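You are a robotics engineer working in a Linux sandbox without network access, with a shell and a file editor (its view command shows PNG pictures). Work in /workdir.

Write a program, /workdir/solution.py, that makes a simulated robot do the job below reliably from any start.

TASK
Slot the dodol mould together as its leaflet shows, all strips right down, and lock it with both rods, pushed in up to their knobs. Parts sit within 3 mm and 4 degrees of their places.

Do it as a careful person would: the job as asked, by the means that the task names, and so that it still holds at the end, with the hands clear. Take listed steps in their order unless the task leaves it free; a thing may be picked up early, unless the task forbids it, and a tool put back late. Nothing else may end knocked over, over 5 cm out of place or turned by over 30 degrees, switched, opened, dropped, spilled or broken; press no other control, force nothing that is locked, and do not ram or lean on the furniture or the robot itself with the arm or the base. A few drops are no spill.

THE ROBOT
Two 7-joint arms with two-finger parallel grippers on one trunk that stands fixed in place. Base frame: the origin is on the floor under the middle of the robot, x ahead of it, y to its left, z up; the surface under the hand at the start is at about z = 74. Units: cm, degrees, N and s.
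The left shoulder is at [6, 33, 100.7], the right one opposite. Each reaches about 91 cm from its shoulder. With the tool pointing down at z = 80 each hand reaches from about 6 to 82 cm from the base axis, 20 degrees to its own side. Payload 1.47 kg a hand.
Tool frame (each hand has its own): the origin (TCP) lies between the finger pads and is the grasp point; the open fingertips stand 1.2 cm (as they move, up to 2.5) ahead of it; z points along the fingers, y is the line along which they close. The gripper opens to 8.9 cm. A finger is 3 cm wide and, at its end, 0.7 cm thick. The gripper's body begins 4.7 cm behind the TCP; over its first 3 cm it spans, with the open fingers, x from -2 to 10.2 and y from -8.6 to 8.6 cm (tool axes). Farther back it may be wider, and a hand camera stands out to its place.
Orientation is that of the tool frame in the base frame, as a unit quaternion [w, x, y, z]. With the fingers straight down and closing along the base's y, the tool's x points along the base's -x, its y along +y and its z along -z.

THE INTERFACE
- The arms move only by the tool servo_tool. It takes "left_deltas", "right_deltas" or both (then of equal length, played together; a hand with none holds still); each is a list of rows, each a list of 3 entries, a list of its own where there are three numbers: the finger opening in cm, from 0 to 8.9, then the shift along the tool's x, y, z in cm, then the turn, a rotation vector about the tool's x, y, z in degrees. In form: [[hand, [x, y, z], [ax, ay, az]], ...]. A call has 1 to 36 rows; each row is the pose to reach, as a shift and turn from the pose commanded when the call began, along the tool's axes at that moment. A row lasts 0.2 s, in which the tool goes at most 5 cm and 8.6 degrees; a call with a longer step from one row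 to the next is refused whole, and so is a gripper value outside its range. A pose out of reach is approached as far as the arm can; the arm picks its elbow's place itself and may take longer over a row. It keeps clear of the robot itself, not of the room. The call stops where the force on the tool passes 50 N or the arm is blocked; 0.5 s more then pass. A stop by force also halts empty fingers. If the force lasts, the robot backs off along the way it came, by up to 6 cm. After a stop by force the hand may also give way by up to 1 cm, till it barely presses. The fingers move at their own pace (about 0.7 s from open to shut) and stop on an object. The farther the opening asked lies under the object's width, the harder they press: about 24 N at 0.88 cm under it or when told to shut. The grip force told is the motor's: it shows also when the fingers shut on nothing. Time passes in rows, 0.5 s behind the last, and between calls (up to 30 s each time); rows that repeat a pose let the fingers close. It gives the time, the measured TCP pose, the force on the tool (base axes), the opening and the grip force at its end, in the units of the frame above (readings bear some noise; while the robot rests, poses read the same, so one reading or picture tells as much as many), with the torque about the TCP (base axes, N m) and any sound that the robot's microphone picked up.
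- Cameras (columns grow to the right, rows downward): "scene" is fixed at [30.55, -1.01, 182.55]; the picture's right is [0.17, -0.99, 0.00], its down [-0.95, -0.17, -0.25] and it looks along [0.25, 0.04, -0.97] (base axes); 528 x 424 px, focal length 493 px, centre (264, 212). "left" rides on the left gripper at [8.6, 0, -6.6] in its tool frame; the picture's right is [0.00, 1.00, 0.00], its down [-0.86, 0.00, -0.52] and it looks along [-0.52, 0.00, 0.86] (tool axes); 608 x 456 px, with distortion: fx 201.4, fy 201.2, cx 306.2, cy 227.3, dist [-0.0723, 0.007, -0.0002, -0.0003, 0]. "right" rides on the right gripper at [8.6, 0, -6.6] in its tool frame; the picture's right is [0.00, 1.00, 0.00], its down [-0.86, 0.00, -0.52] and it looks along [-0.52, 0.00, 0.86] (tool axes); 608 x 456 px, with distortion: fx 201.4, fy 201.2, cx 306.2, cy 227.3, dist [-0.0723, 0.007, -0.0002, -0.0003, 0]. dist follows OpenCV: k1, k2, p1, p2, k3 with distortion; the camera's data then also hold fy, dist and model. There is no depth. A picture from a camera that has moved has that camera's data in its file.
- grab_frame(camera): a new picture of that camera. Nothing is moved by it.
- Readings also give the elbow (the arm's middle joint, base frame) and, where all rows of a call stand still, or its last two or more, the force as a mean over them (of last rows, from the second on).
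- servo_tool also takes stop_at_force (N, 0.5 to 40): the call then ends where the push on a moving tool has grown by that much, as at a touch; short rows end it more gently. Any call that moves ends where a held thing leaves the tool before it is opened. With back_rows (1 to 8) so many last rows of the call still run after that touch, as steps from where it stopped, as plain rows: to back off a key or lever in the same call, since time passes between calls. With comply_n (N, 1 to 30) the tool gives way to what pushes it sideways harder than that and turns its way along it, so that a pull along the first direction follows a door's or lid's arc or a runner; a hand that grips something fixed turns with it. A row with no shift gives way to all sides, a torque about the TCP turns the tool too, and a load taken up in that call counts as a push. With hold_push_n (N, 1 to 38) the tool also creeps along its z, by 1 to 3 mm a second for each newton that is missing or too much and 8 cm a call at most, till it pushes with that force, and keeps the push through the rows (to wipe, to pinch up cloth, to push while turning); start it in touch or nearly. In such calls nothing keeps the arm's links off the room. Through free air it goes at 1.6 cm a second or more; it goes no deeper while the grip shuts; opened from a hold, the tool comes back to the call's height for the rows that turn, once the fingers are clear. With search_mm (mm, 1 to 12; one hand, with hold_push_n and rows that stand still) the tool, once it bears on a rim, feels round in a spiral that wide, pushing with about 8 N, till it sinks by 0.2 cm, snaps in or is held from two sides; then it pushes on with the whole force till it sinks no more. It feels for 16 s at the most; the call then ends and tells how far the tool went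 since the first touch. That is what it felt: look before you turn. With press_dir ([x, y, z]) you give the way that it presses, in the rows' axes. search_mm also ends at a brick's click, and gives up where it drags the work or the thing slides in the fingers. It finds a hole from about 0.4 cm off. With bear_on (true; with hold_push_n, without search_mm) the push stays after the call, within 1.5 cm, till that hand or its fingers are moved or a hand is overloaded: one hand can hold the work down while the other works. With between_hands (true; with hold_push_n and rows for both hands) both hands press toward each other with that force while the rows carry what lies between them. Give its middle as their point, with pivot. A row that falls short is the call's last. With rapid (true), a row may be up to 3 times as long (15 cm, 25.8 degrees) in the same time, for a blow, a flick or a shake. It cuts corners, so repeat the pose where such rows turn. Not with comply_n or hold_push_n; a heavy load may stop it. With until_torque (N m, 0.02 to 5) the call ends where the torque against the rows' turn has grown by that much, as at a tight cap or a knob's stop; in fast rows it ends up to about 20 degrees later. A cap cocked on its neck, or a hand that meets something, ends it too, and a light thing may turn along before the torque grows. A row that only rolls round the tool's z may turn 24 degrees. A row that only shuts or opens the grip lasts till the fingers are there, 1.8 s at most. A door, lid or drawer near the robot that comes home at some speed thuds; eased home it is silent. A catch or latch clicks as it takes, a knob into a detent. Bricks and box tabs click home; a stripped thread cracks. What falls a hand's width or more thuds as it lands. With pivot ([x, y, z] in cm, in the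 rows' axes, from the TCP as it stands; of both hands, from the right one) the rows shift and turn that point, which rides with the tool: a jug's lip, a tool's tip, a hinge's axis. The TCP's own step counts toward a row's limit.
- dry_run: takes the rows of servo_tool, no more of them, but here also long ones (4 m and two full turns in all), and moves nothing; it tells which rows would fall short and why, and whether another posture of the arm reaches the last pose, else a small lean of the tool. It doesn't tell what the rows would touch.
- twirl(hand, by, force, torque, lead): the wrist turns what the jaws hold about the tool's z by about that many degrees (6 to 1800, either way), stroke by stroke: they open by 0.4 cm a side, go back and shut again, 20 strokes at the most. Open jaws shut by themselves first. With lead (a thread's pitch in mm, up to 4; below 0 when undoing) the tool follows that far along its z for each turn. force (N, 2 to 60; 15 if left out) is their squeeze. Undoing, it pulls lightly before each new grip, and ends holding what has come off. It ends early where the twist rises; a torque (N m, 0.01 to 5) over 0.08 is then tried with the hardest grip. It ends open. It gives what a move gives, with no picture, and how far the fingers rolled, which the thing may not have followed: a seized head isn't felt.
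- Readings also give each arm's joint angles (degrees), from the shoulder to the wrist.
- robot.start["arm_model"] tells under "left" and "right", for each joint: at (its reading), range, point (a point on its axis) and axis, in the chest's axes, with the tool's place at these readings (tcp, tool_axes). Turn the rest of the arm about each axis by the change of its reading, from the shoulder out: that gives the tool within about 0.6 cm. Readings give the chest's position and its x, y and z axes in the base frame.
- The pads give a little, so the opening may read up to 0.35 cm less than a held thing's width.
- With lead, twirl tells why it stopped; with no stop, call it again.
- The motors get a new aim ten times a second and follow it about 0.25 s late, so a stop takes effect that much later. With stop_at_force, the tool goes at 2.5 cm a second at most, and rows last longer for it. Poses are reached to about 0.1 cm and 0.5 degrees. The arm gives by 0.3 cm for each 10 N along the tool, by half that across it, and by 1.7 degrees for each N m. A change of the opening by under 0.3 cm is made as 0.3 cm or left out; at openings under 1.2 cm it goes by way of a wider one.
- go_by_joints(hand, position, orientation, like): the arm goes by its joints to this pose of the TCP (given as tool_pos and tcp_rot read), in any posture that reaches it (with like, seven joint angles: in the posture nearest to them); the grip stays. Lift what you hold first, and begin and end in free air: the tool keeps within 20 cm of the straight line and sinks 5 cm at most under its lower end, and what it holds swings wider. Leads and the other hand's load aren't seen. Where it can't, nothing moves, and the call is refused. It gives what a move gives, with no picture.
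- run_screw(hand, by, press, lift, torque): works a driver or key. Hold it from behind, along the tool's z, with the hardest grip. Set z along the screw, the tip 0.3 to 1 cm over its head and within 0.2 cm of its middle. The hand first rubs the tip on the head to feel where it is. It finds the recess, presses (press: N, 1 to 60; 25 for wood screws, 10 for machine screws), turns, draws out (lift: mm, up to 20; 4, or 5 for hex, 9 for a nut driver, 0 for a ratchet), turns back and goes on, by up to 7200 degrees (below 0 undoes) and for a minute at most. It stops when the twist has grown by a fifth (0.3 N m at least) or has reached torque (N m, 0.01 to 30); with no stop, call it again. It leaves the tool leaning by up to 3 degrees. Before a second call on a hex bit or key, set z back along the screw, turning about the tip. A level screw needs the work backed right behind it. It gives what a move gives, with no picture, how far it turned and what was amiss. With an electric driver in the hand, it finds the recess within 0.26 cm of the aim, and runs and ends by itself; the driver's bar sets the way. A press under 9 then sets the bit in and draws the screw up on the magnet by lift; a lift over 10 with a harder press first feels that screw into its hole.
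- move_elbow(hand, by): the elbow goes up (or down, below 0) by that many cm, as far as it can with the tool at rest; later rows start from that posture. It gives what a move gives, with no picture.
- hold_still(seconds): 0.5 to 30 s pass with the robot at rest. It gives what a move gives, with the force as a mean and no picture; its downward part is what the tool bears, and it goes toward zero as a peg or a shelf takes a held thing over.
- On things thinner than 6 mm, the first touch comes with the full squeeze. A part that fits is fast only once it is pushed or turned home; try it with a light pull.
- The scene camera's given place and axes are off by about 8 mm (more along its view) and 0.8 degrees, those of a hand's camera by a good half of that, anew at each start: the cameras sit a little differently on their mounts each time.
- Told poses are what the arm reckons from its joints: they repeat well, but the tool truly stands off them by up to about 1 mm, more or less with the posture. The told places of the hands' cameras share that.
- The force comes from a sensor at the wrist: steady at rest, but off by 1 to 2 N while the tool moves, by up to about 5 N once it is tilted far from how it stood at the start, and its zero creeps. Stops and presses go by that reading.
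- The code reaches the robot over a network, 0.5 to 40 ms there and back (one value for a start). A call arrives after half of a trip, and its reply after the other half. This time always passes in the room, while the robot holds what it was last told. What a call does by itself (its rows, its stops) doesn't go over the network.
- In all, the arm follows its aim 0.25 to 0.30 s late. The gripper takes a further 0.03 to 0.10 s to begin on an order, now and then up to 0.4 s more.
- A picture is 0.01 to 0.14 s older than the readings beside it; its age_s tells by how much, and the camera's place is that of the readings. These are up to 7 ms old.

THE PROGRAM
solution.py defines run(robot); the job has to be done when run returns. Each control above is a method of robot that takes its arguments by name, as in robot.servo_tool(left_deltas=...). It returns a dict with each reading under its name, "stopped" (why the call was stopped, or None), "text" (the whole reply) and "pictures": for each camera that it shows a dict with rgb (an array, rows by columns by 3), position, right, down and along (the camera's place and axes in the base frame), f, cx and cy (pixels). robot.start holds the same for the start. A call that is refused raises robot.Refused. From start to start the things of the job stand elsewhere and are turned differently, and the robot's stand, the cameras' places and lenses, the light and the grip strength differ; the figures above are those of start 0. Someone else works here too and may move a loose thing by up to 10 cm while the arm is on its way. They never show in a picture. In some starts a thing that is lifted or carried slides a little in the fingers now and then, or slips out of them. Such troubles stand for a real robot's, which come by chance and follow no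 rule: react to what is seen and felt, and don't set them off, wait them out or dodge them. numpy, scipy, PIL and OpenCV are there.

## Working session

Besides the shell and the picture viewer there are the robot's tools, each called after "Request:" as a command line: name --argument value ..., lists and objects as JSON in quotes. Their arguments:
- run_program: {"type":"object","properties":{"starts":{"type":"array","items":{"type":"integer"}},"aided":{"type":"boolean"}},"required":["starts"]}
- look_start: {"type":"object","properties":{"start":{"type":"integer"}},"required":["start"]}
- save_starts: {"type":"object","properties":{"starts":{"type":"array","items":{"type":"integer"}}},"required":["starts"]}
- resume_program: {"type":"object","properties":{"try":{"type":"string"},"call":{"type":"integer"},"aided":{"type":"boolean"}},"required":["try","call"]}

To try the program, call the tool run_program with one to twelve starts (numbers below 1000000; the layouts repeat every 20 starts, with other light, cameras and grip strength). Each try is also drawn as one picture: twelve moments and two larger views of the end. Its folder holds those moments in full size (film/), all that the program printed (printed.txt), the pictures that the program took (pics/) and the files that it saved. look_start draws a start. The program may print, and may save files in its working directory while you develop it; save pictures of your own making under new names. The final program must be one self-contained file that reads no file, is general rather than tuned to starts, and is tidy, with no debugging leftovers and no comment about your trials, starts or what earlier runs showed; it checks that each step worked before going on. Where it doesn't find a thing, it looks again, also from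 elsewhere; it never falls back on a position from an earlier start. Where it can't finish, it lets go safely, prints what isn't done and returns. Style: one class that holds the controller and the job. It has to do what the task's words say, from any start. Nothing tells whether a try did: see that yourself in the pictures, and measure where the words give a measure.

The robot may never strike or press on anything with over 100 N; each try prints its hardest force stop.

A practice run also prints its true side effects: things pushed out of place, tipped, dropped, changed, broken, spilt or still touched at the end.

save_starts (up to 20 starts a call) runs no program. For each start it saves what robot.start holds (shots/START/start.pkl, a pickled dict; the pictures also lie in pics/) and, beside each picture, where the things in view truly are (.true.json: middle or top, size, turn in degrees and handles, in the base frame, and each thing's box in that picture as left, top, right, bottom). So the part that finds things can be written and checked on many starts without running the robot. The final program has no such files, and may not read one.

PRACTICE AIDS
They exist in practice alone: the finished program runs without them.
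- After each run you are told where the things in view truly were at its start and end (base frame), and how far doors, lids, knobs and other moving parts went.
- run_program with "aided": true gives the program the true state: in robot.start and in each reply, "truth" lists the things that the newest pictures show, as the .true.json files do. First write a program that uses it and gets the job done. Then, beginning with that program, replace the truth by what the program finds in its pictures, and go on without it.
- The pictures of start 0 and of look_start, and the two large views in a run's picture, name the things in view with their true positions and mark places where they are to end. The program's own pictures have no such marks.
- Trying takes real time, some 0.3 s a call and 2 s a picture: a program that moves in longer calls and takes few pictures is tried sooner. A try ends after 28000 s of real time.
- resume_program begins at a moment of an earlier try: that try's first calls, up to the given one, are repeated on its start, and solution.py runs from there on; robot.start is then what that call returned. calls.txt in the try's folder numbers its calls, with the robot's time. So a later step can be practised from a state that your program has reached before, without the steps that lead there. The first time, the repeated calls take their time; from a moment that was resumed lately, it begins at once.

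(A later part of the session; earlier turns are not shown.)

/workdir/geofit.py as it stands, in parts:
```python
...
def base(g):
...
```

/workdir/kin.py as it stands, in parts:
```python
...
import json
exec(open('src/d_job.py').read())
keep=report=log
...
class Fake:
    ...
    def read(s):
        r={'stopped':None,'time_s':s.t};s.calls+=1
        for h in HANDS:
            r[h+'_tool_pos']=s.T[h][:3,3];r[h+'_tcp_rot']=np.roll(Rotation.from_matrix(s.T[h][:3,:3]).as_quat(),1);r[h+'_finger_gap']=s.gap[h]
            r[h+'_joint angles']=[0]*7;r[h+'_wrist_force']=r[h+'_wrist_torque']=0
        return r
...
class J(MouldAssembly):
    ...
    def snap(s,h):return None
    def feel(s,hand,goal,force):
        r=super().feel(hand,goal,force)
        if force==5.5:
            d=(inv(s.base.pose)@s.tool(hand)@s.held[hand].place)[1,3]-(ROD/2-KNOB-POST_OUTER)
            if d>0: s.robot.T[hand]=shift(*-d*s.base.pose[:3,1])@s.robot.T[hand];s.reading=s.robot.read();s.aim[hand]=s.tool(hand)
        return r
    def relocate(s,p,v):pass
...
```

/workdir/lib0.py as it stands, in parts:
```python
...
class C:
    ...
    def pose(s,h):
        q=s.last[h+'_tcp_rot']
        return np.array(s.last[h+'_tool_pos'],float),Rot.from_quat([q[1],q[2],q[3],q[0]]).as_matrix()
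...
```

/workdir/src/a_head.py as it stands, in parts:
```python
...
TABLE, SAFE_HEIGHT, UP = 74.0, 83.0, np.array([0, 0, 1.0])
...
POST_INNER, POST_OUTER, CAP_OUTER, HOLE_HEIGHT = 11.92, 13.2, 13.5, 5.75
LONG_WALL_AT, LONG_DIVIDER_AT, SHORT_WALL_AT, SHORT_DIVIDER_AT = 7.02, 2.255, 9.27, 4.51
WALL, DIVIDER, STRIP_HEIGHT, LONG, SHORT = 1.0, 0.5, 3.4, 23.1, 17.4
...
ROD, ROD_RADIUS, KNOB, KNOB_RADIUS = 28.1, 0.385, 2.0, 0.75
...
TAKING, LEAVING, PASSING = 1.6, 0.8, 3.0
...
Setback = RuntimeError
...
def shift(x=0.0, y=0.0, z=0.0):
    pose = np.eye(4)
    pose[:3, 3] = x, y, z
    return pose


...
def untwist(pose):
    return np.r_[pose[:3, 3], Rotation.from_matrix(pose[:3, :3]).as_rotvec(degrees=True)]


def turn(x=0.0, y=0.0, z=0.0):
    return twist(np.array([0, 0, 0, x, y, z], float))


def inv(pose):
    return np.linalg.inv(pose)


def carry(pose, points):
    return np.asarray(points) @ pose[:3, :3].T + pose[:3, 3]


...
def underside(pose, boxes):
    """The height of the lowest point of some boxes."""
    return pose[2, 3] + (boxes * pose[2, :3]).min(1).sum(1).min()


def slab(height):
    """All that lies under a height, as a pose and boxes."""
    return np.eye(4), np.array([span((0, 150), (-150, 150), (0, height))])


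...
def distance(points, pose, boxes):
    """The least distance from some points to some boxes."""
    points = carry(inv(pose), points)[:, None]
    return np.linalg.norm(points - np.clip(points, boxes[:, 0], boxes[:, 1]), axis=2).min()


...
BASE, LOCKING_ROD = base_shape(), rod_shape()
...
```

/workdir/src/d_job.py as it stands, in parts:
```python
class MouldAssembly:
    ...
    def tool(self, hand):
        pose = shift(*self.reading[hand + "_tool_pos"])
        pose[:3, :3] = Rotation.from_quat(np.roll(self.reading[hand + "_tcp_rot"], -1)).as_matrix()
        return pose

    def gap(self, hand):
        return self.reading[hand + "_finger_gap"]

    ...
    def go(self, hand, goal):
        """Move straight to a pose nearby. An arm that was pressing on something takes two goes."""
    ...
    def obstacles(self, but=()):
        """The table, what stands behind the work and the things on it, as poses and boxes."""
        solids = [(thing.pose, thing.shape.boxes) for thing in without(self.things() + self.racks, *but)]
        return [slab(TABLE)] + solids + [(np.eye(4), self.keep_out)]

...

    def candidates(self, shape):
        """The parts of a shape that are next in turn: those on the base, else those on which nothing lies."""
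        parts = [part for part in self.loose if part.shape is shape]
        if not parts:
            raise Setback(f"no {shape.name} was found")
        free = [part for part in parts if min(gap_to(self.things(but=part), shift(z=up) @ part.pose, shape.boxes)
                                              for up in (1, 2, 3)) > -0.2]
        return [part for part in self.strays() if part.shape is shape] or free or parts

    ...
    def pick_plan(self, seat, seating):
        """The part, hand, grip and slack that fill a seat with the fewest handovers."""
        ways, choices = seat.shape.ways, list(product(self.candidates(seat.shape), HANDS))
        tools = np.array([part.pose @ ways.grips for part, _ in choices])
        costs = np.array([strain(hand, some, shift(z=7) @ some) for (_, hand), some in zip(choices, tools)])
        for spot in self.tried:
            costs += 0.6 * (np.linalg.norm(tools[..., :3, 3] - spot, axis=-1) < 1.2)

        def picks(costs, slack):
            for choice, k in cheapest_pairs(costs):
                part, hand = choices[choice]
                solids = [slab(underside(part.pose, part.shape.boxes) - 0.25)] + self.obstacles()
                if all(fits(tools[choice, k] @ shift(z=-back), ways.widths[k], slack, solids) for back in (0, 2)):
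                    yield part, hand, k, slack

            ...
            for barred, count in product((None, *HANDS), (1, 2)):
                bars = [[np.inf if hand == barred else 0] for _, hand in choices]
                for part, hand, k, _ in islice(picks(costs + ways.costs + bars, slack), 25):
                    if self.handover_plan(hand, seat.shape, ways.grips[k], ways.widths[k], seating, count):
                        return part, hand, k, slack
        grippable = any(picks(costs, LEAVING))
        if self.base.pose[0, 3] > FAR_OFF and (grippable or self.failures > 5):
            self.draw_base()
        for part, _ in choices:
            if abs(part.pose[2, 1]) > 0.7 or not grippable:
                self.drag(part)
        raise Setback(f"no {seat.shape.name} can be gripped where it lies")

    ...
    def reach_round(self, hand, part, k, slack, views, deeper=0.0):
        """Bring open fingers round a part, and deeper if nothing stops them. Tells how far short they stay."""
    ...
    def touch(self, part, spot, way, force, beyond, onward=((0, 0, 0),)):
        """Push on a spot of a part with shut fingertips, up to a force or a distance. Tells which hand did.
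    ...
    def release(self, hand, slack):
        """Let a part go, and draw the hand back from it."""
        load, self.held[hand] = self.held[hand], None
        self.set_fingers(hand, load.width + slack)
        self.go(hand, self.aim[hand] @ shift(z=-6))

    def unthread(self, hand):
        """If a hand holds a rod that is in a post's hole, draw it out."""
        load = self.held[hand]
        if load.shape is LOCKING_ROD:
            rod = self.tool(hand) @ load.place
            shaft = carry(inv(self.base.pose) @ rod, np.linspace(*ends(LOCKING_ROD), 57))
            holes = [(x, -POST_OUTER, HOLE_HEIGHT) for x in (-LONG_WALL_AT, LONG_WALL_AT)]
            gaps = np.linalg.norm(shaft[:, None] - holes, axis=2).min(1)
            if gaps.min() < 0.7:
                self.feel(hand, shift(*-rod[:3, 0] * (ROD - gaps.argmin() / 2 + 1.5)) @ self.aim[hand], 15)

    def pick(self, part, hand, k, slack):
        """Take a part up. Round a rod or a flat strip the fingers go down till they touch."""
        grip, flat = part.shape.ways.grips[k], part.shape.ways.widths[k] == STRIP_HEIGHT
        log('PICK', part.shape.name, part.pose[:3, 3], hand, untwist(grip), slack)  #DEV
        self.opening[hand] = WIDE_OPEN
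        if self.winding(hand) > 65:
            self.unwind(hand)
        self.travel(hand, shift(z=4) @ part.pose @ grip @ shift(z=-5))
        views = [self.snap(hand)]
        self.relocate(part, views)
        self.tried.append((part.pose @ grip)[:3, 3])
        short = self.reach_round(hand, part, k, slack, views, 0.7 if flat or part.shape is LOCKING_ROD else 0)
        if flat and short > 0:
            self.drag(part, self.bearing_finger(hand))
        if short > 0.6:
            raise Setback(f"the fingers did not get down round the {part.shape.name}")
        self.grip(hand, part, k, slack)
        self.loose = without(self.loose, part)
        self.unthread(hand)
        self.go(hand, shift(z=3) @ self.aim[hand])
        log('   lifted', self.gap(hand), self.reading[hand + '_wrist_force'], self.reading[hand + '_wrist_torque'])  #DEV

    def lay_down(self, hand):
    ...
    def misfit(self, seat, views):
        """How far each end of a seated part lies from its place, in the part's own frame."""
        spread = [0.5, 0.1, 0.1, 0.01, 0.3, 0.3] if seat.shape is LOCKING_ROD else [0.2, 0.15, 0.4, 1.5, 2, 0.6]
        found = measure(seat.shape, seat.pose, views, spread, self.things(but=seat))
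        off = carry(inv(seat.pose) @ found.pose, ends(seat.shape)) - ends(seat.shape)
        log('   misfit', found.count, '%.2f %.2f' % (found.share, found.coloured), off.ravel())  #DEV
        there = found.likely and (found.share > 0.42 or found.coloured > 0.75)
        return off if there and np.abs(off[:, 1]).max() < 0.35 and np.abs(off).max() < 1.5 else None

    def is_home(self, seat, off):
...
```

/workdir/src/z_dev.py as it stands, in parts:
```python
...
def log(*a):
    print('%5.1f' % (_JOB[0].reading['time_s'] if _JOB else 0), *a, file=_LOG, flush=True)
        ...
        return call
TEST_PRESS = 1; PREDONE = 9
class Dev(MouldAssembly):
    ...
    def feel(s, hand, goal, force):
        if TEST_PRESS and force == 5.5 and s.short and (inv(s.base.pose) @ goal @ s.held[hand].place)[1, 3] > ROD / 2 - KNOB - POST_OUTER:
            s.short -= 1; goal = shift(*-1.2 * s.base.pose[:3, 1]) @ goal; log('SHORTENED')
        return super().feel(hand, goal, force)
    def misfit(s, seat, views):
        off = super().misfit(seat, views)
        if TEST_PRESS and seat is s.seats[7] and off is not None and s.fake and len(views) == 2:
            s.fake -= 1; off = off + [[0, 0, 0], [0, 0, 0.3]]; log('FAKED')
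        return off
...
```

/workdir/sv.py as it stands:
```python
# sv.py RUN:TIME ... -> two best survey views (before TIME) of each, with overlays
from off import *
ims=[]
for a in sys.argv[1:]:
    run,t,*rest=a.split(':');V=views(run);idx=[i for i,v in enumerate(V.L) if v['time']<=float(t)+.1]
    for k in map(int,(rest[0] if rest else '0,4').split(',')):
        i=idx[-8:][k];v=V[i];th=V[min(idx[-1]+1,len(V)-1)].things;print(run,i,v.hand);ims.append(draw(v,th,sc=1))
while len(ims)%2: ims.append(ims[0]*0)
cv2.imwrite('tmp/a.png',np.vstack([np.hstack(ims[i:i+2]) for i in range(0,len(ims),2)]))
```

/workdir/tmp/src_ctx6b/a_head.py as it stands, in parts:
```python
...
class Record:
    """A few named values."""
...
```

```bash
cd /workdir && python3 - <<'E'
def sub(f,a,b,n=1):
    s=open(f).read(); assert s.count(a)==n,(f,a,s.count(a)); open(f,'w').write(s.replace(a,b))
f='src/d_job.py'
s=open(f).read()
a=s.index('    def unthread('); b=s.index('    def pick(self')
s=s[:a]+'''    def unthread(self, hand):
        """If a hand holds a rod that is in a post's hole, bring it in line with the hole and draw it out."""
        load, axis = self.held[hand], self.base.pose[:3, 1]
        rod = Record(shape=load.shape, pose=self.tool(hand) @ load.place)
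        hole = self.hole_round(rod)
        if hole is not None:
            in_line = shift(*hole) @ turn(*np.degrees(np.cross(rod.pose[:3, 0], axis))) @ shift(*-hole) @ self.aim[hand]
            inside = ROD / 2 - carry(inv(rod.pose), hole)[0]
            log('UNTHREAD', inside, untwist(inv(self.aim[hand]) @ in_line))  #DEV
            self.go(hand, in_line)
            if self.feel(hand, shift(*-axis * (inside + 1.5)) @ in_line, 5.5):
                self.release(hand, LEAVING)
                raise Setback("a rod is stuck in its post")

    def lift(self, hand, idle_force):
        """Lift a gripped part a little. If something holds it back, put it back and let it go."""
        self.unthread(hand)
        start = self.aim[hand]
        self.go(hand, shift(z=3) @ start)
        log('   lifted', self.gap(hand), self.reading[hand + '_wrist_force'], idle_force)  #DEV
        if np.linalg.norm(np.subtract(self.reading[hand + "_wrist_force"], idle_force)) > 4:
            name = self.held[hand].shape.name
            self.feel(hand, start, 15)
            self.release(hand, LEAVING)
            raise Setback(f"a {name} is caught on something")

'''+s[b:]
open(f,'w').write(s)
sub(f,'''        self.unthread(hand)
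        self.go(hand, shift(z=3) @ self.aim[hand])
        log('   lifted', self.gap(hand), self.reading[hand + '_wrist_force'], self.reading[hand + '_wrist_torque'])  #DEV
''','''        self.lift(hand, idle_force)
''')
sub(f,'''        views = [self.snap(hand)]
        self.relocate(part, views)
''','''        views, idle_force = [self.snap(hand)], self.reading[hand + "_wrist_force"]
        self.relocate(part, views)
''')
sub(f,'''        """Take a part up. Round a rod or a flat strip the fingers go down till they touch."""
        grip, flat = part.shape.ways.grips[k], part.shape.ways.widths[k] == STRIP_HEIGHT
''','''        """Take a part up. Round a rod's shaft or a flat strip the fingers go down till they touch."""
        grip, width = part.shape.ways.grips[k], part.shape.ways.widths[k]
''')
sub(f,'''        short = self.reach_round(hand, part, k, slack, views, 0.7 if flat or part.shape is LOCKING_ROD else 0)
        if flat and short > 0:
''','''        short = self.reach_round(hand, part, k, slack, views, 0.7 if width in (STRIP_HEIGHT, 2 * ROD_RADIUS) else 0)
        if width == STRIP_HEIGHT and short > 0:
''')
sub(f,'''    def candidates(self''','''    def hole_round(self, part):
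        """The mouth of the post's hole through which a rod passes, or None."""
        if part.shape is LOCKING_ROD and part.pose[:3, 0] @ self.base.pose[:3, 1] > 0.9:
            for x in (-LONG_WALL_AT, LONG_WALL_AT):
                hole = carry(self.base.pose, (x, -POST_OUTER, HOLE_HEIGHT))
                if distance([hole], part.pose, part.shape.boxes) < 0.3:
                    return hole
        return None

    def candidates(self''')
sub(f,'''        """The part, hand, grip and slack that fill a seat with the fewest handovers."""
''','''        """The part, hand, grip and slack that fill a seat with the fewest handovers.

        A rod that hangs in a post is taken by its knob. Any other part may lie on something unseen.
        """
''')
sub(f,'''        for spot in self.tried:
''','''        threaded = [self.hole_round(part) is not None for part, _ in choices]
        costs[np.ix_(threaded, ways.widths != 2 * KNOB_RADIUS)] = np.inf
        for spot in self.tried:
''')
sub(f,'''                solids = [slab(underside(part.pose, part.shape.boxes) - 0.25)] + self.obstacles()
''','''                bed = TABLE if threaded[choice] else underside(part.pose, part.shape.boxes) - 0.25
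                solids = [slab(bed)] + self.obstacles()
''')
sub(f,'''        for part, _ in choices:
            if abs(part.pose[2, 1]) > 0.7 or not grippable:
''','''        for (part, _), in_post in zip(choices, threaded):
            if not in_post and (abs(part.pose[2, 1]) > 0.7 or not grippable):
''')
sub(f,'''        there = found.likely and (found.share > 0.42 or found.coloured > 0.75)
        return off if there and np.abs(off[:, 1]).max() < 0.35 and np.abs(off).max() < 1.5 else None
''','''        there = found.likely and (found.share > 0.42 or found.coloured > 0.75)
        return off if there and (np.abs(off) < (0.8, 0.35, 1.5)).all() else None
''')
E
./build.sh; python3 kin.py 1 5
```

```text
1864 solution.py
1 [67.  2.] 2 cpu14 t592 calls246 n12 gap4.9 L(3,15) L(0,0) L(0,0) L(0,0) R(0,15) R(-5,0) R(0,15) R(-0,12) R(0,0) L(4,0)>R(-14,12)[0,12] L(4,0)>R(-14,12)[0,12]
     [] []
5 [60. 13.] 6 cpu13 t605 calls252 n12 gap4.5 L(0,0) L(0,0) L(0,0) L(0,0) L(0,0) R(0,0) L(0,0) L(-0,15) R(0,0) L(4,0)>R(-14,12)[0,12] L(4,0)>R(-14,12)[0,12]
     [] []
```

Request:
resume_program --try "030_start70" --call 517 --aided true

```text
start 70: the program ran to its end; ended at 1400 s after 175 calls; force stops 0; side effects: none; picture: runs/033_start70/film.png
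truly, at the start (base frame, cm): mould base middle [67.2, 3.2, 77.5], turned -86.0 degrees; long divider middle [63.3, 44.2, 76.9], turned 3.0 degrees; long mould wall middle [57.7, 47.7, 74.5], turned 3.0 degrees; long mould wall middle [63.7, 35.2, 76.9], turned 3.0 degrees; long divider middle [63.9, 31.2, 76.9], turned 3.0 degrees; short divider middle [62.0, -17.7, 76.9], turned -3.0 degrees; short mould wall middle [61.8, -22.3, 76.9], turned -3.0 degrees; short divider middle [61.6, -26.9, 76.9], turned -3.0 degrees; short mould wall middle [61.4, -31.5, 76.9], turned -3.0 degrees; short divider middle [61.1, -36.1, 76.9], turned -3.0 degrees; locking rod middle [64.1, 26.9, 75.6], turned -177.0 degrees; locking rod middle [64.3, 23.2, 75.6], turned -177.0 degrees; mould strip board middle [61.6, -26.9, 75.1], turned -93.0 degrees; mould rod board middle [63.8, 33.7, 75.1], turned -87.0 degrees
truly, at the end (base frame, cm): mould base middle [67.3, 3.3, 77.5], turned -86.0 degrees; long divider middle [69.5, 3.4, 77.5], turned -86.0 degrees; long mould wall middle [60.3, 2.8, 77.5], turned 94.0 degrees; long mould wall middle [74.2, 3.7, 77.5], turned 94.0 degrees; long divider middle [65.0, 3.1, 77.5], turned -86.0 degrees; short divider middle [67.3, 3.3, 77.5], turned 4.0 degrees; short mould wall middle [67.9, -5.9, 77.5], turned 4.0 degrees; short divider middle [67.0, 7.8, 77.5], turned -176.0 degrees; short mould wall middle [66.7, 12.5, 77.5], turned -176.0 degrees; short divider middle [67.6, -1.2, 77.5], turned 4.0 degrees; locking rod middle [74.4, 2.6, 79.6], turned -86.0 degrees; locking rod middle [60.4, 1.6, 79.6], turned -86.0 degrees; mould rod board middle [63.8, 33.6, 75.1], turned -87.0 degrees; mould strip board middle [61.6, -26.9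, 75.1], turned -93.0 degrees; stirrer pan middle [83.0, -56.5, 77.6], turned -90.0 degrees; blue syrup pan middle [84.0, 63.0, 77.7], turned 0.0 degrees
Setback: the right hand was held up on its way
The mould is slotted together and locked.
```

```bash
cd /workdir && d=$(ls -d runs/033*); grep -v 'view \|  base \| pic \|survey .* divider\|survey .* wall' $d/log.txt | cut -c1-130 | tr -s ' ' | tail -64
```

```text
1127.7 misfit 79 0.86 1.00 [0.03 0.1 0.01 0.03 0.06 0.01]
1127.7 FAKED
1127.7 TOUCH left [ 70.01 3.44 86.77 178.46 -0. 23.49] 4.611771432346213
1141.7 astray left [ 0.42 0.01 -1.16 0.1 0.29 0.13] stopped in row 21 (left hand): the force on the tool changed by as muc
1154.0 misfit 79 0.88 1.00 [0.02 0.11 0. 0.02 0.04 0.02]
1154.0 PICK rod [74.3 0.41 79.74] right [-14.74 0. 1.18 176.07 -0. 37.42] 1.6
1160.4 relocate rod 60 0.72 1.00 [-0.08 0.02 0. -0. -0.01 -0.09]
1166.1 relocate rod 106 0.66 1.00 [ 0.02 -0.04 -0.01 -0. -0.08 0.07]
1166.1 grip miss [-0.05 0.04 0.04 -0.12 -0.09 -0.07] False [ 75.27 -14.33 80.91]
1168.6 shut 1.48 [0.5, 0.5, 0.7] [-0.11, 0.09, 0.05]
1168.6 UNTHREAD 23.95169859681327 [ 0. -0.01 -0.01 -0.07 -0.09 0.15]
1186.4 astray right [ 3.31 -0.13 1.49 -0.01 0.02 -0.13] None [0.3, 0.5, 0.3] 1.48
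1188.9 astray right [ 0.03 -0.19 4. -0.33 -0.19 0.02] None [0.3, 0.9, 0.3] 2.28
1189.7 astray right [ 0.01 -0.42 3.11 -0.18 -0.02 0.05] None [0.8, 0.5, 0.0] 2.28
1189.7 SETBACK the right hand was held up on its way
1193.3 astray right [-0.03 -0.12 3.04 -0.08 -0.08 -0.02] None [0.3, 0.7, 0.3] 2.28
1197.9 astray right [-0.05 -0.14 -0.09 0.11 -0.11 0.11] None [0.4, 0.4, 0.1] 2.28
1217.8 astray right [ 0.03 0.02 0.19 -0.36 0.06 0.07] None [0.6, 0.9, 0.2] 8.84
1229.5 misfit 285 0.00 0.02 [ 0.17 0.15 -0.4 0.17 0.22 -0.3 ]
1229.5 survey base [67.19 3.11 74. ] yaw 3.7 tilt 0 share 0.00 
1229.5 survey rod [60.26 1.51 79.75] yaw 93.7 tilt 0 share 0.00 
1229.5 survey rod [ 75.63 -21.07 78.43] yaw 93.6 tilt 7 share 0.79 
1229.5 PICK rod [ 75.63 -21.07 78.43] right [-13.85 0. 1.4 180. 0. 0. ] 1.6
1236.8 relocate rod 50 0.86 1.00 [ 0.09 -0.02 -0. -0. -0.02 -0.17]
1242.0 relocate rod 92 0.72 1.00 [ 0.01 -0.03 -0.03 -0. -0.11 0.15]
1242.0 grip miss [ 0.02 0.01 0.03 -0. 0.06 0.07] False [ 76.54 -34.88 78.19]
1244.4 shut 1.48 [0.4, 0.2, 0.4] [-0.04, 0.06, 0.01]
1244.4 UNTHREAD 2.6040699183781797 [ 0.35 0.07 -2.98 -0.02 -6.79 -0.16]
1250.1 lifted 1.48 [0.3, 0.4, 0.1] [0.6, 0.5, 0.5]
1263.1 sight 159 0.70 1.00 [-0.1 0.02 -0.03 0. 0.06 -0. ]
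1268.5 UNWIND left [94.4, 56.0, -54.3, 90.4, 5.4, 25.6, 61.3]
1277.1 unwound [-6.6, 5.4, -10.1, 108.4, 1.0, 66.3, -16.9]
1283.0 KNOB offset -0.7999999999999998 1.0000001192092915 0.5147736865375213
1283.0 sight 155 0.80 1.00 [-0.02 -0.06 -0.01 0. -0.33 0.18]
1283.0 line up [ 0.02 -0.12 0.01 -0.31 -0.4 0.08]
1314.1 advanced 0 0.02 [0.9, 0.4, 0.0] [-0.05, 0.1, -0.02]
1322.7 astray left [-0.15 -0.06 -0.09 -0.05 0.04 -0.19] None [0.0, 0.3, -0.2] 8.84
1322.7 sight 144 0.78 0.99 [ 0.25 -0.04 0.02 -0. 0.54 -0.28]
1322.7 line up [ 0.31 -0.04 0.03 0.11 0.55 -0.26]
1330.6 KNOB offset 2.200000000000001 -3.5772545138994856 0.5407405971761148
1330.6 KNOB offset 2.4000000000000004 -3.6000000536441803 0.5065383685350336
1330.6 KNOB offset -1.7999999999999998 -5.408720185359318 0.5345082898837635
1330.6 sight 139 0.77 1.00 [-0.12 -0.02 -0.06 0. -0.01 0.05]
1330.6 line up [-0.1 -0.01 0.02 -0.08 -0.31 0.22]
1333.8 SHORTENED
1335.3 advanced 0 1.19 [0.3, 0.7, -0.3] [-0.12, 0.03, -0.01]
1336.3 SHORTENED
1337.8 advanced 0.57 1.21 [0.3, 0.8, 0.0] [-0.15, 0.04, -0.01]
1341.2 astray right [-0.28 0.07 0.01 0.04 -0.06 0.18] None [0.7, -3.3, 1.0] 1.48
1341.2 advanced -0.57 0.30 [0.7, -3.3, 1.0] [-0.08, 0.05, 0.04]
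1342.3 astray right [ 0.3 -0.04 0. -0.01 0.04 -0.41] None [0.7, 0.0, 0.4] 2.36
1344.8 misfit 102 0.83 1.00 [ 0.25 -0.04 0.2 0.25 -0.07 0.22]
1350.9 astray left [ 0.23 0.07 -0.14 0.34 -0. 0.11] None [-0.1, 0.4, -0.6] 8.84
1355.1 misfit 136 0.76 1.00 [ 0.08 -0.01 -0.1 0.08 -0.02 -0.15]
1359.2 astray right [-0.12 0.03 0.12 0.11 -0. 0.23] None [0.4, 0.7, 0.0] 8.88
1388.6 misfit 210 0.76 0.52 [ 0.04 0.01 0. 0.04 -0.01 0. ]
1388.6 misfit 207 0.71 0.61 [-0.01 0.05 0.02 -0.01 0. -0.05]
1388.6 misfit 187 0.79 1.00 [ 0.04 0.02 -0.01 0.04 0.01 0.02]
1388.6 misfit 203 0.76 1.00 [ 0.01 0.09 -0.01 0.01 0.03 0.01]
1388.6 misfit 188 0.78 1.00 [ 0.05 0.07 -0.01 0.05 0.01 0.01]
1388.6 misfit 295 0.79 1.00 [ 0.05 -0.09 -0.07 0.05 -0.07 -0.02]
1388.6 misfit 288 0.79 1.00 [ 0.07 -0.05 -0.1 0.07 -0.01 -0.09]
1399.9 RESULT []
1399.9 cpu 21
```

```bash
cd /workdir && sed -i 's/PREDONE = 9/PREDONE = 0/; s/shift(\*-1.2 \* s.base/shift(*-0.9 * s.base/; s/seat is s.seats\[7\] and off/seat is s.seats[FAKE] and off/; s/^TEST_PRESS = 1;/TEST_PRESS = 1; FAKE = 0;/' src/z_dev.py && ./build.sh && cat > chk.py <<'E'
# chk.py < pasted "truly, at the end" is not available on disk, so this checks the film labels' source if present
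import sys,glob,os
for d in sorted(glob.glob('runs/%s*'%sys.argv[1])): print(d,sorted(os.listdir(d)))
E
python3 chk.py 033
```

```text
1864 solution.py
runs/033_start70 ['calls.txt', 'film', 'film.png', 'log.txt', 'pics', 'printed.txt', 'solution.py', 'views.pkl']
```

Request:
run_program --starts '[61,67]' --aided true

```text
start 61: the program ran to its end; ended at 1099 s after 571 calls; force stops 0; side effects: none; picture: runs/034_start61/film.png
truly, at the start (base frame, cm): mould base middle [66.9, 2.2, 77.5], turned -88.0 degrees; long divider middle [63.4, 43.0, 76.9], turned 4.0 degrees; long mould wall middle [63.7, 38.6, 76.9], turned 4.0 degrees; long mould wall middle [64.0, 34.1, 76.9], turned 4.0 degrees; long divider middle [64.3, 30.1, 76.9], turned 4.0 degrees; short divider middle [62.0, -17.3, 76.9], turned 0.0 degrees; short mould wall middle [56.0, -40.8, 75.7], turned 3.0 degrees; short divider middle [62.0, -26.5, 76.9], turned 0.0 degrees; short mould wall middle [62.0, -31.1, 76.9], turned 0.0 degrees; short divider middle [62.0, -35.7, 76.9], turned 0.0 degrees; locking rod middle [64.6, 25.8, 75.6], turned -176.0 degrees; locking rod middle [64.8, 22.1, 75.6], turned -176.0 degrees; mould strip board middle [62.0, -26.5, 75.1], turned -90.0 degrees
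truly, at the end (base frame, cm): mould base middle [66.9, 2.2, 77.5], turned -88.0 degrees; long divider middle [69.2, 2.3, 77.5], turned -88.0 degrees; long mould wall middle [59.9, 1.9, 77.5], turned -88.0 degrees; long mould wall middle [73.9, 2.5, 77.5], turned 92.0 degrees; long divider middle [64.7, 2.1, 77.5], turned -88.0 degrees; short divider middle [66.9, 2.2, 77.5], turned 2.0 degrees; short mould wall middle [67.3, -7.0, 77.5], turned 2.0 degrees; short divider middle [67.1, -2.3, 77.5], turned 2.0 degrees; short mould wall middle [66.6, 11.4, 77.5], turned -178.0 degrees; short divider middle [66.8, 6.7, 77.5], turned -178.0 degrees; locking rod middle [74.0, 1.3, 79.6], turned -88.0 degrees; locking rod middle [60.1, 0.8, 79.6], turned -88.0 degrees; mould rod board middle [64.1, 32.6, 75.1], turned -86.0 degrees; mould strip board middle [62.0, -26.2, 75.1], turned -90.0 degrees; stirrer pan middle [83.0, -56.5, 77.6], turned -90.0 degrees; blue syrup pan middle [84.0, 63.0, 77.7], turned 0.0 degrees
Setback: a rod slipped out of the fingers
Setback: a rod had to be drawn into the open
Setback: a rod had to be drawn into the open
Setback: a rod had to be drawn into the open
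The mould is slotted together and locked.

start 67: the program ran to its end; ended at 1051 s after 529 calls; force stops 0; side effects: none; picture: runs/034_start67/film.png
truly, at the start (base frame, cm): mould base middle [52.3, 7.7, 77.5], turned -86.0 degrees; long divider middle [51.9, 48.1, 76.9], turned 4.0 degrees; long mould wall middle [52.2, 43.6, 76.9], turned 4.0 degrees; long mould wall middle [52.5, 39.2, 76.9], turned 4.0 degrees; long divider middle [52.8, 35.2, 76.9], turned 4.0 degrees; short divider middle [51.8, -13.7, 76.9], turned -1.0 degrees; short mould wall middle [51.7, -18.3, 76.9], turned -1.0 degrees; short divider middle [51.6, -22.9, 76.9], turned -1.0 degrees; short mould wall middle [51.6, -27.5, 76.9], turned -1.0 degrees; short divider middle [51.5, -32.1, 76.9], turned -1.0 degrees; locking rod middle [53.2, 30.9, 75.6], turned -176.0 degrees; locking rod middle [53.5, 27.2, 75.6], turned -176.0 degrees; mould strip board middle [51.6, -22.9, 75.1], turned -91.0 degrees; mould rod board middle [52.6, 37.7, 75.1], turned -86.0 degrees
truly, at the end (base frame, cm): mould base middle [52.3, 7.7, 77.5], turned -86.0 degrees; long divider middle [50.0, 7.5, 77.5], turned -86.0 degrees; long mould wall middle [59.3, 8.2, 77.5], turned -86.0 degrees; long mould wall middle [45.3, 7.2, 77.5], turned -86.0 degrees; long divider middle [54.5, 7.9, 77.5], turned -86.0 degrees; short divider middle [52.3, 7.7, 77.5], turned 4.0 degrees; short mould wall middle [51.6, 16.9, 77.5], turned 4.0 degrees; short divider middle [51.9, 12.2, 77.5], turned 4.0 degrees; short mould wall middle [53.0, -1.5, 77.5], turned 4.0 degrees; short divider middle [52.6, 3.2, 77.5], turned 4.0 degrees; locking rod middle [59.4, 7.1, 79.6], turned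 -86.0 degrees; locking rod middle [45.4, 6.0, 79.6], turned -86.0 degrees; mould rod board middle [52.7, 37.6, 75.1], turned -86.0 degrees; stirrer pan middle [73.0, -51.5, 77.6], turned -90.0 degrees; mould strip board middle [51.6, -22.7, 75.1], turned -91.0 degrees; blue syrup pan middle [74.0, 68.0, 77.7], turned 0.0 degrees
Setback: a long divider slipped out of the fingers
Setback: a short divider slipped out of the fingers
The mould is slotted together and locked.
```

```bash
cd /workdir && for d in runs/034*; do echo $d; grep -A7 'SHORTENED\|FAKED' $d/log.txt | grep 'SHORT\|FAKED\|advanced' | cut -c1-60 | tr -s ' '; grep -A3 'TOUCH' $d/log.txt | grep -v ' pic \|view\| base' | cut -c1-110 | tr -s ' '; grep misfit $d/log.txt | tail -13 | head -6 | tr -s ' '; done
```

```text
runs/034_start61
141.6 FAKED
160.2 FAKED
618.4 SHORTENED
620.2 advanced 0 0.86 [0.6, 0.0, 0.8] [-0.04, 0.1, 0.03]
1011.4 SHORTENED
1013.1 advanced 0 0.83 [0.3, 0.7, 0.8] [-0.17, 0.03, 0.03
160.2 TOUCH left [ 73.65 8.51 86.77 134.84 -103.47 17.75] 4.611771432346222
175.5 astray left [ 0.38 -0.01 -1.11 0.54 0.07 0.15] stopped in row 21 (left hand): the force on the too
187.1 astray right [-0.16 -0.08 -0.07 0.36 -0.3 -0.07] None [0.5, 0.5, 0.2] 8.88
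--
637.0 TOUCH right [ 74.83 -18.73 81.39 -119.27 -119.27 -15.7 ] 3.5262535638086483
645.6 astray right [-0.49 0.01 -0.15 -0.02 -0.05 0.16] stopped in row 15 (right hand): the force on the t
651.7 astray left [-0.14 -0.03 0.02 -0.2 0.59 0.33] None [-0.3, -0.5, -0.4] 8.88
--
724.1 TOUCH left [ 65.28 17.9 82.21 178.46 23.49 0. ] 4.600469247364874
738.9 astray left [ 0.06 0. -0.57 -0.11 -0.01 0.07] stopped in row 19 (left hand): the force on the too
740.5 astray left [ 0.32 -0.02 0.01 -0.19 0.55 0.11] None [2.7, -0.4, 5.0] 0.0
741.6 astray left [-0.36 0.02 0.45 0.17 -0.44 -0.11] None [-0.2, -0.6, -0.5] 0.0
--
780.4 TOUCH left [ 65.24 17.9 82.17 178.46 23.49 0. ] 4.600581533878581
794.9 astray left [ 0.07 0. -0.6 0.21 0.14 0.05] stopped in row 19 (left hand): the force on the too
796.4 astray left [ 0.31 -0.02 0.01 -0.17 0.44 -0.11] None [2.1, -0.1, 4.1] 0.0
797.5 astray left [-0.31 -0.01 0.42 0.16 -0.33 0. ] None [0.0, -0.3, -0.7] 0.0
--
836.8 TOUCH left [ 65.2 17.9 82.17 178.46 23.49 0. ] 4.601274664647125
851.9 astray left [-0.03 0.08 -0.58 0.11 0.01 -0.06] stopped in row 19 (left hand): the force on the too
853.4 astray left [ 0.31 0.03 0.01 -0.06 0.45 -0. ] None [2.7, -0.4, 4.5] 0.0
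854.5 astray left [-0.3 -0.07 0.42 0.05 -0.34 0. ] None [0.1, -0.4, -0.2] 0.0
--
1025.6 TOUCH right [ 60.82 -18.52 81.43 127.28 127.28 0. ] 3.4697700559848954
1033.4 astray right [-0.5 0.09 0. -0.08 -0.24 0.16] stopped in row 15 (right hand): the force on the 
1044.2 astray left [ 0.25 -0.03 0.07 0.11 0. -0.46] None [0.2, -1.1, -0.1] 8.88
780.4 misfit 297 0.00 0.00 [ 0.04 -0.22 -0.28 0.04 -0.2 -0.32]
836.8 misfit 250 0.00 0.00 [ 0.24 -0.16 -0.3 0.24 -0.08 -0.41]
892.2 misfit 374 0.00 0.00 [ 0.59 -0.07 -0.38 0.59 -0.12 -0.38]
1016.7 misfit 128 0.84 0.97 [-0.43 -0.1 -0.15 -0.43 0. -0.01]
1025.6 misfit 152 0.85 0.98 [-0.38 -0.09 -0.11 -0.38 -0.04 -0.12]
1052.5 misfit 145 0.73 0.97 [-0.02 -0.04 -0.16 -0.02 -0.09 -0.16]
runs/034_start67
165.0 FAKED
175.7 FAKED
799.9 SHORTENED
801.7 advanced 0 0.91 [0.3, 0.1, -0.7] [-0.02, 0.03, -0.0
966.7 SHORTENED
968.4 advanced 0 0.90 [0.5, -0.1, -0.4] [0.01, -0.03, -0.
175.7 TOUCH left [ 58.76 13.8 86.86 127.28 -127.28 -0. ] 5.0
192.1 astray left [-0.04 -0.08 -0.91 0. 0.16 -0. ] stopped in row 21 (left hand): the force on the too
207.3 astray right [-0.12 -0.04 -0.13 0. 0. -0.11] None [0.0, 0.1, -0.2] 8.89
--
821.3 TOUCH right [ 61.08 -12.3 81.46 127.28 127.28 0. ] 3.437441197222096
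830.8 astray right [-0.46 0.08 -0.03 0.4 -0.08 0.4 ] stopped in row 15 (right hand): the force on the t
836.8 astray right [ 0.06 0.11 0.14 0.11 0.23 -0.23] None [0.1, 0.2, -0.6] 0.0
--
984.2 TOUCH left [ 46.95 -13.25 81.42 127.28 -127.28 -0. ] 3.4378739767884934
997.3 astray left [ 0.36 0.02 -0.14 0.32 0.32 0.16] stopped in row 14 (left hand): the force on the too
805.4 misfit 120 0.77 0.97 [-0.54 0.02 -0.07 -0.54 -0.1 -0.02]
821.3 misfit 147 0.75 0.99 [-0.48 -0.01 -0.05 -0.48 -0. -0.14]
849.5 misfit 139 0.73 0.99 [ 0.12 -0.02 -0.05 0.12 -0.11 -0.14]
972.1 misfit 130 0.77 0.96 [-0.41 0.1 -0.14 -0.41 -0.03 -0.09]
984.2 misfit 145 0.80 0.98 [-0.35 0.08 -0.11 -0.35 0.03 -0.15]
1011.8 misfit 143 0.77 0.96 [ 0.05 0.08 -0.09 0.04 -0.09 -0.04]
```

```bash
cd /workdir && awk '$1>650 && $1<945' runs/034_start61/log.txt | grep 'PICK\|DRAG\|survey rod\|SETB\|grip miss\|shut\|lifted\|HANDOVER\|sight' | cut -c1-130 | tr -s ' '; python3 sv.py 034_start61:724:0,1 034_start61:892:0,1
```

```text
662.4 PICK rod [64.94 22.2 75.73] left [ 3.5 0. 1.7 180. 0. 0. ] 1.6
671.5 grip miss [ 0.04 0.03 -0.06 0.24 0.28 0.06] True [68.4 22.46 77.29]
673.6 shut 0.75 [-0.3, -0.9, -0.5] [0.13, -0.03, 0.0]
674.7 lifted 0.75 [0.1, -0.4, -1.0] [-0.4, -0.4, -0.4]
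674.7 HANDOVER left [56. 1.19 92. 0. 0. 60. ] [-14.34 0. 1.35 179.01 -0. 18.82]
681.0 SETBACK a rod slipped out of the fingers
724.1 survey rod [74.02 1.45 79.75] yaw 92.2 tilt 0 share 0.00 
724.1 survey rod [65.28 17.9 74.71] yaw 9.8 tilt 1 share 0.79 
724.1 DRAG rod [65.28 17.9 74.71] [-0.99 -0.17 0. ]
741.6 SETBACK a rod had to be drawn into the open
780.4 survey rod [74.03 1.46 79.75] yaw 92.2 tilt 0 share 0.00 
780.4 survey rod [65.24 17.9 74.67] yaw 9.9 tilt 1 share 0.76 
780.4 DRAG rod [65.24 17.9 74.67] [-0.99 -0.17 0. ]
797.5 SETBACK a rod had to be drawn into the open
836.8 survey rod [74.01 1.45 79.75] yaw 92.2 tilt 0 share 0.00 
836.8 survey rod [65.2 17.9 74.67] yaw 9.8 tilt 1 share 0.79 
836.8 DRAG rod [65.2 17.9 74.67] [-0.99 -0.17 0. ]
854.5 SETBACK a rod had to be drawn into the open
892.2 survey rod [74.02 1.45 79.75] yaw 92.2 tilt 0 share 0.00 
892.2 survey rod [64.67 17.79 74.66] yaw 9.7 tilt 1 share 0.81 
892.2 PICK rod [64.67 17.79 74.66] left [-10. 0. 2. 180. 0. 0.] 1.6
907.2 grip miss [-0. 0.03 -0.32 -0.05 -0.06 -0.09] True [55.01 16.12 76.49]
909.3 shut 0.81 [0.0, -0.1, -0.2] [0.08, 0.05, 0.0]
910.4 lifted 0.81 [-0.3, -0.7, -0.4] [0.4, -0.7, -0.7]
910.4 HANDOVER left [ 62. -3.81 92. -44.74 -5.89 14.22] [-14.74 -1.17 -0.21 -78.75 19.95 -16.74]
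923.9 sight 145 0.69 0.94 [-0.28 0.02 -0.08 0. 0.17 0.19]
929.8 grip miss [-0.04 -0. 0.05 -0.17 -0.06 0.25] False [47.83 -8.75 92.61]
932.2 shut 1.48 [1.1, -0.3, 1.1] [-0.21, 0.12, 0.04]
034_start61 121 left
034_start61 122 left
034_start61 144 right
034_start61 145 left
```

View /workdir/tmp/a.png

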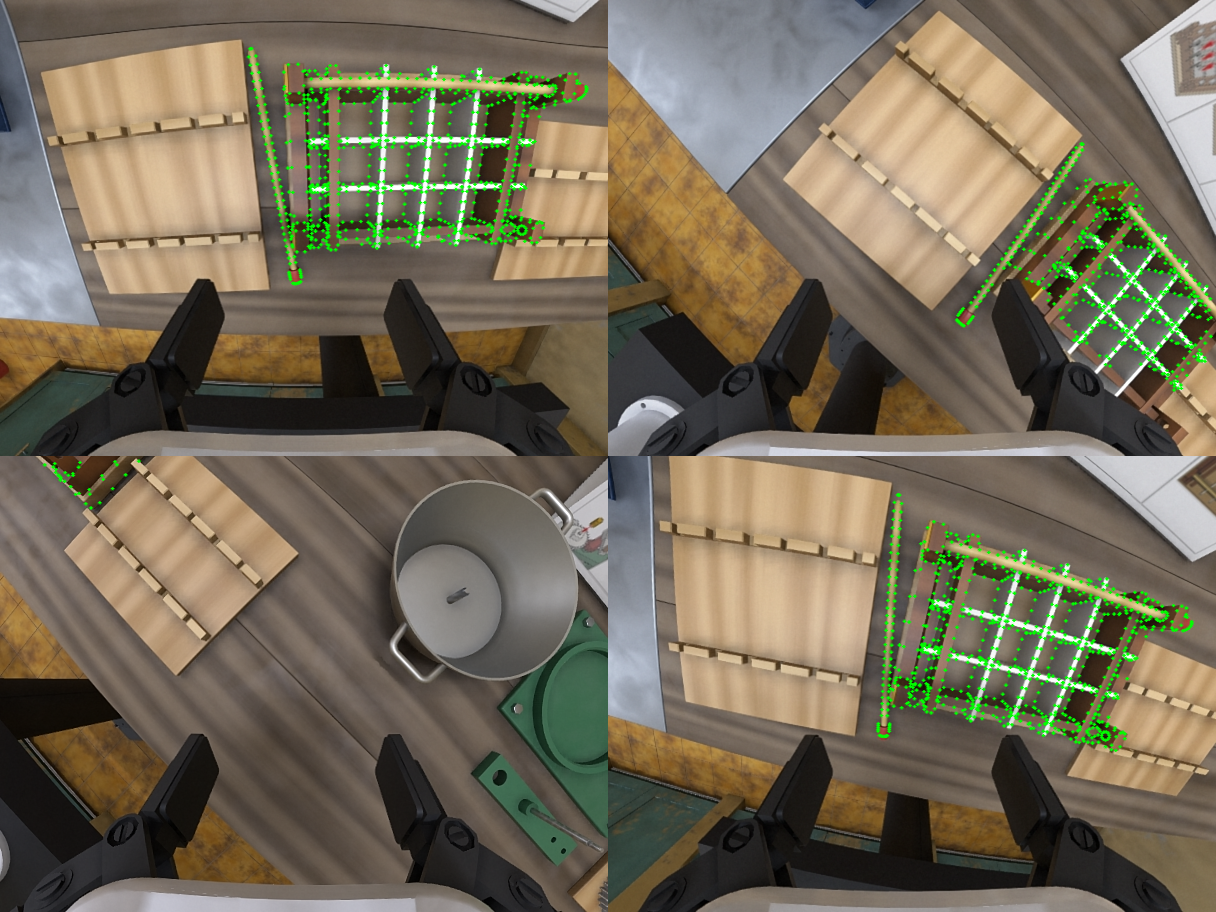

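```bash
cd /workdir && python3 - <<'E'
import glob,re,numpy as np
np.set_printoptions(precision=2,suppress=True)
for f in sorted(glob.glob('runs/0[23]*/log.txt')):
    pend=None;c=[]
    for l in list(open(f))+['0 PICK']:
        m=re.search(r'DRAG (.*?) \[(.*?)\] \[(.*?)\]',l)
        if pend and c and (m or 'PICK' in l or 'SETB' in l):
            p=min(c,key=lambda p:np.linalg.norm(p-pend[1]-pend[2]));print(f[5:16],pend[0],pend[1],'plan',pend[2][:2],'got',(p-pend[1])[:2]);pend=None;c=[]
        if m: pend=(m.group(1),np.array(m.group(2).split(),float),np.array(m.group(3).split(),float));c=[]
        m=pend and re.search(r'survey %s \[(.*?)\]'%pend[0],l)
        if m: c.append(np.array(m.group(1).split(),float))
E
```

```text
027_start44 short wall [ 55.13 -17.67  74.5 ] plan [6.   0.01] got [ 6.12 -0.03]
027_start44 short wall [ 61.25 -17.7   74.5 ] plan [-1.  0.] got [-1.05  0.02]
027_start44 short wall [ 60.16 -17.7   74.5 ] plan [-6.    0.01] got [-5.75  0.03]
030_start60 long wall [54.88 52.9  74.5 ] plan [-0.02  1.  ] got [0.1 0.8]
030_start70 long wall [57.63 47.75 74.5 ] plan [-0.1  2.1] got [0.04 1.85]
030_start71 short wall [ 34.05 -25.73  74.5 ] plan [-0.98 -0.2 ] got [-0.78 -0.28]
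030_start71 short divider [35.61 55.41 72.88] plan [-0.01  2.1 ] got [ 13.38 -42.14]
030_start73 short wall [ 55.24 -30.35  75.05] plan [-2.1 -0.1] got [-0.51 -0.07]
034_start61 rod [65.28 17.9  74.71] plan [-0.99 -0.17] got [-0.04  0.  ]
034_start61 rod [65.24 17.9  74.67] plan [-0.99 -0.17] got [-0.04  0.  ]
034_start61 rod [65.2  17.9  74.67] plan [-0.99 -0.17] got [-0.53 -0.11]
```

```bash
cd /workdir && t=$(grep 'DRAG short divider' runs/030_start71/log.txt | awk '{print $1}'); awk -v t=$t '$1>t-75 && $1<t+110' runs/030_start71/log.txt | grep 'PICK\|DRAG\|survey short\|SETB\|TOUCH\|stopped' | cut -c1-125 | tr -s ' '; python3 sv.py 030_start71:$t:0,3,4,5
```

```text
675.1 PICK short divider [ 46.89 -22.64 77. ] right [ 0. 0. 2.3 180. 0. 0. ] 1.6
711.9 PICK short divider [ 48.7 -31.64 77.01] right [ 0. 0. 2.3 180. 0. 0. ] 1.6
742.5 DRAG short divider [35.61 55.41 72.88] [-0.01 2.1 -0. ]
742.5 TOUCH left [ 35.61 55.41 80.38 178.46 23.49 0. ] 4.030839395112802
753.8 astray left [ 0.07 -0.13 -0.95 0.47 -0.05 0.18] stopped in row 16 (left hand): the force on the tool changed by as
756.9 SETBACK a short divider had to be drawn into the open
806.8 survey short wall [48.66 18.02 77.5 ] yaw 3.9 tilt 0 share 0.00 
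806.8 survey short wall [49.92 -0.48 77.5 ] yaw 3.9 tilt 0 share 0.00 BAD [ 0.02 -0.08 -3.8 ] tilt 0
806.8 survey short divider [48.99 13.27 77.5 ] yaw 3.9 tilt 0 share 0.00 BAD [-0.01 -0.03 -3.9 ] tilt 0
806.8 survey short divider [49.29 8.77 77.5 ] yaw 3.9 tilt 0 share 0.00 BAD [ 0.09 -0.03 -3.8 ] tilt 0
806.8 survey short divider [ 45.05 -13.64 77. ] yaw 11.6 tilt 1 share 0.66 
806.8 PICK short divider [ 45.05 -13.64 77. ] left [ 0. 0. 2.3 180. 0. 0. ] 1.6
849.2 PICK rod [44.44 31.26 75.73] left [ 3.5 0. 1.7 180. 0. 0. ] 1.6
030_start71 106 right
030_start71 109 right
030_start71 110 left
030_start71 111 right
```

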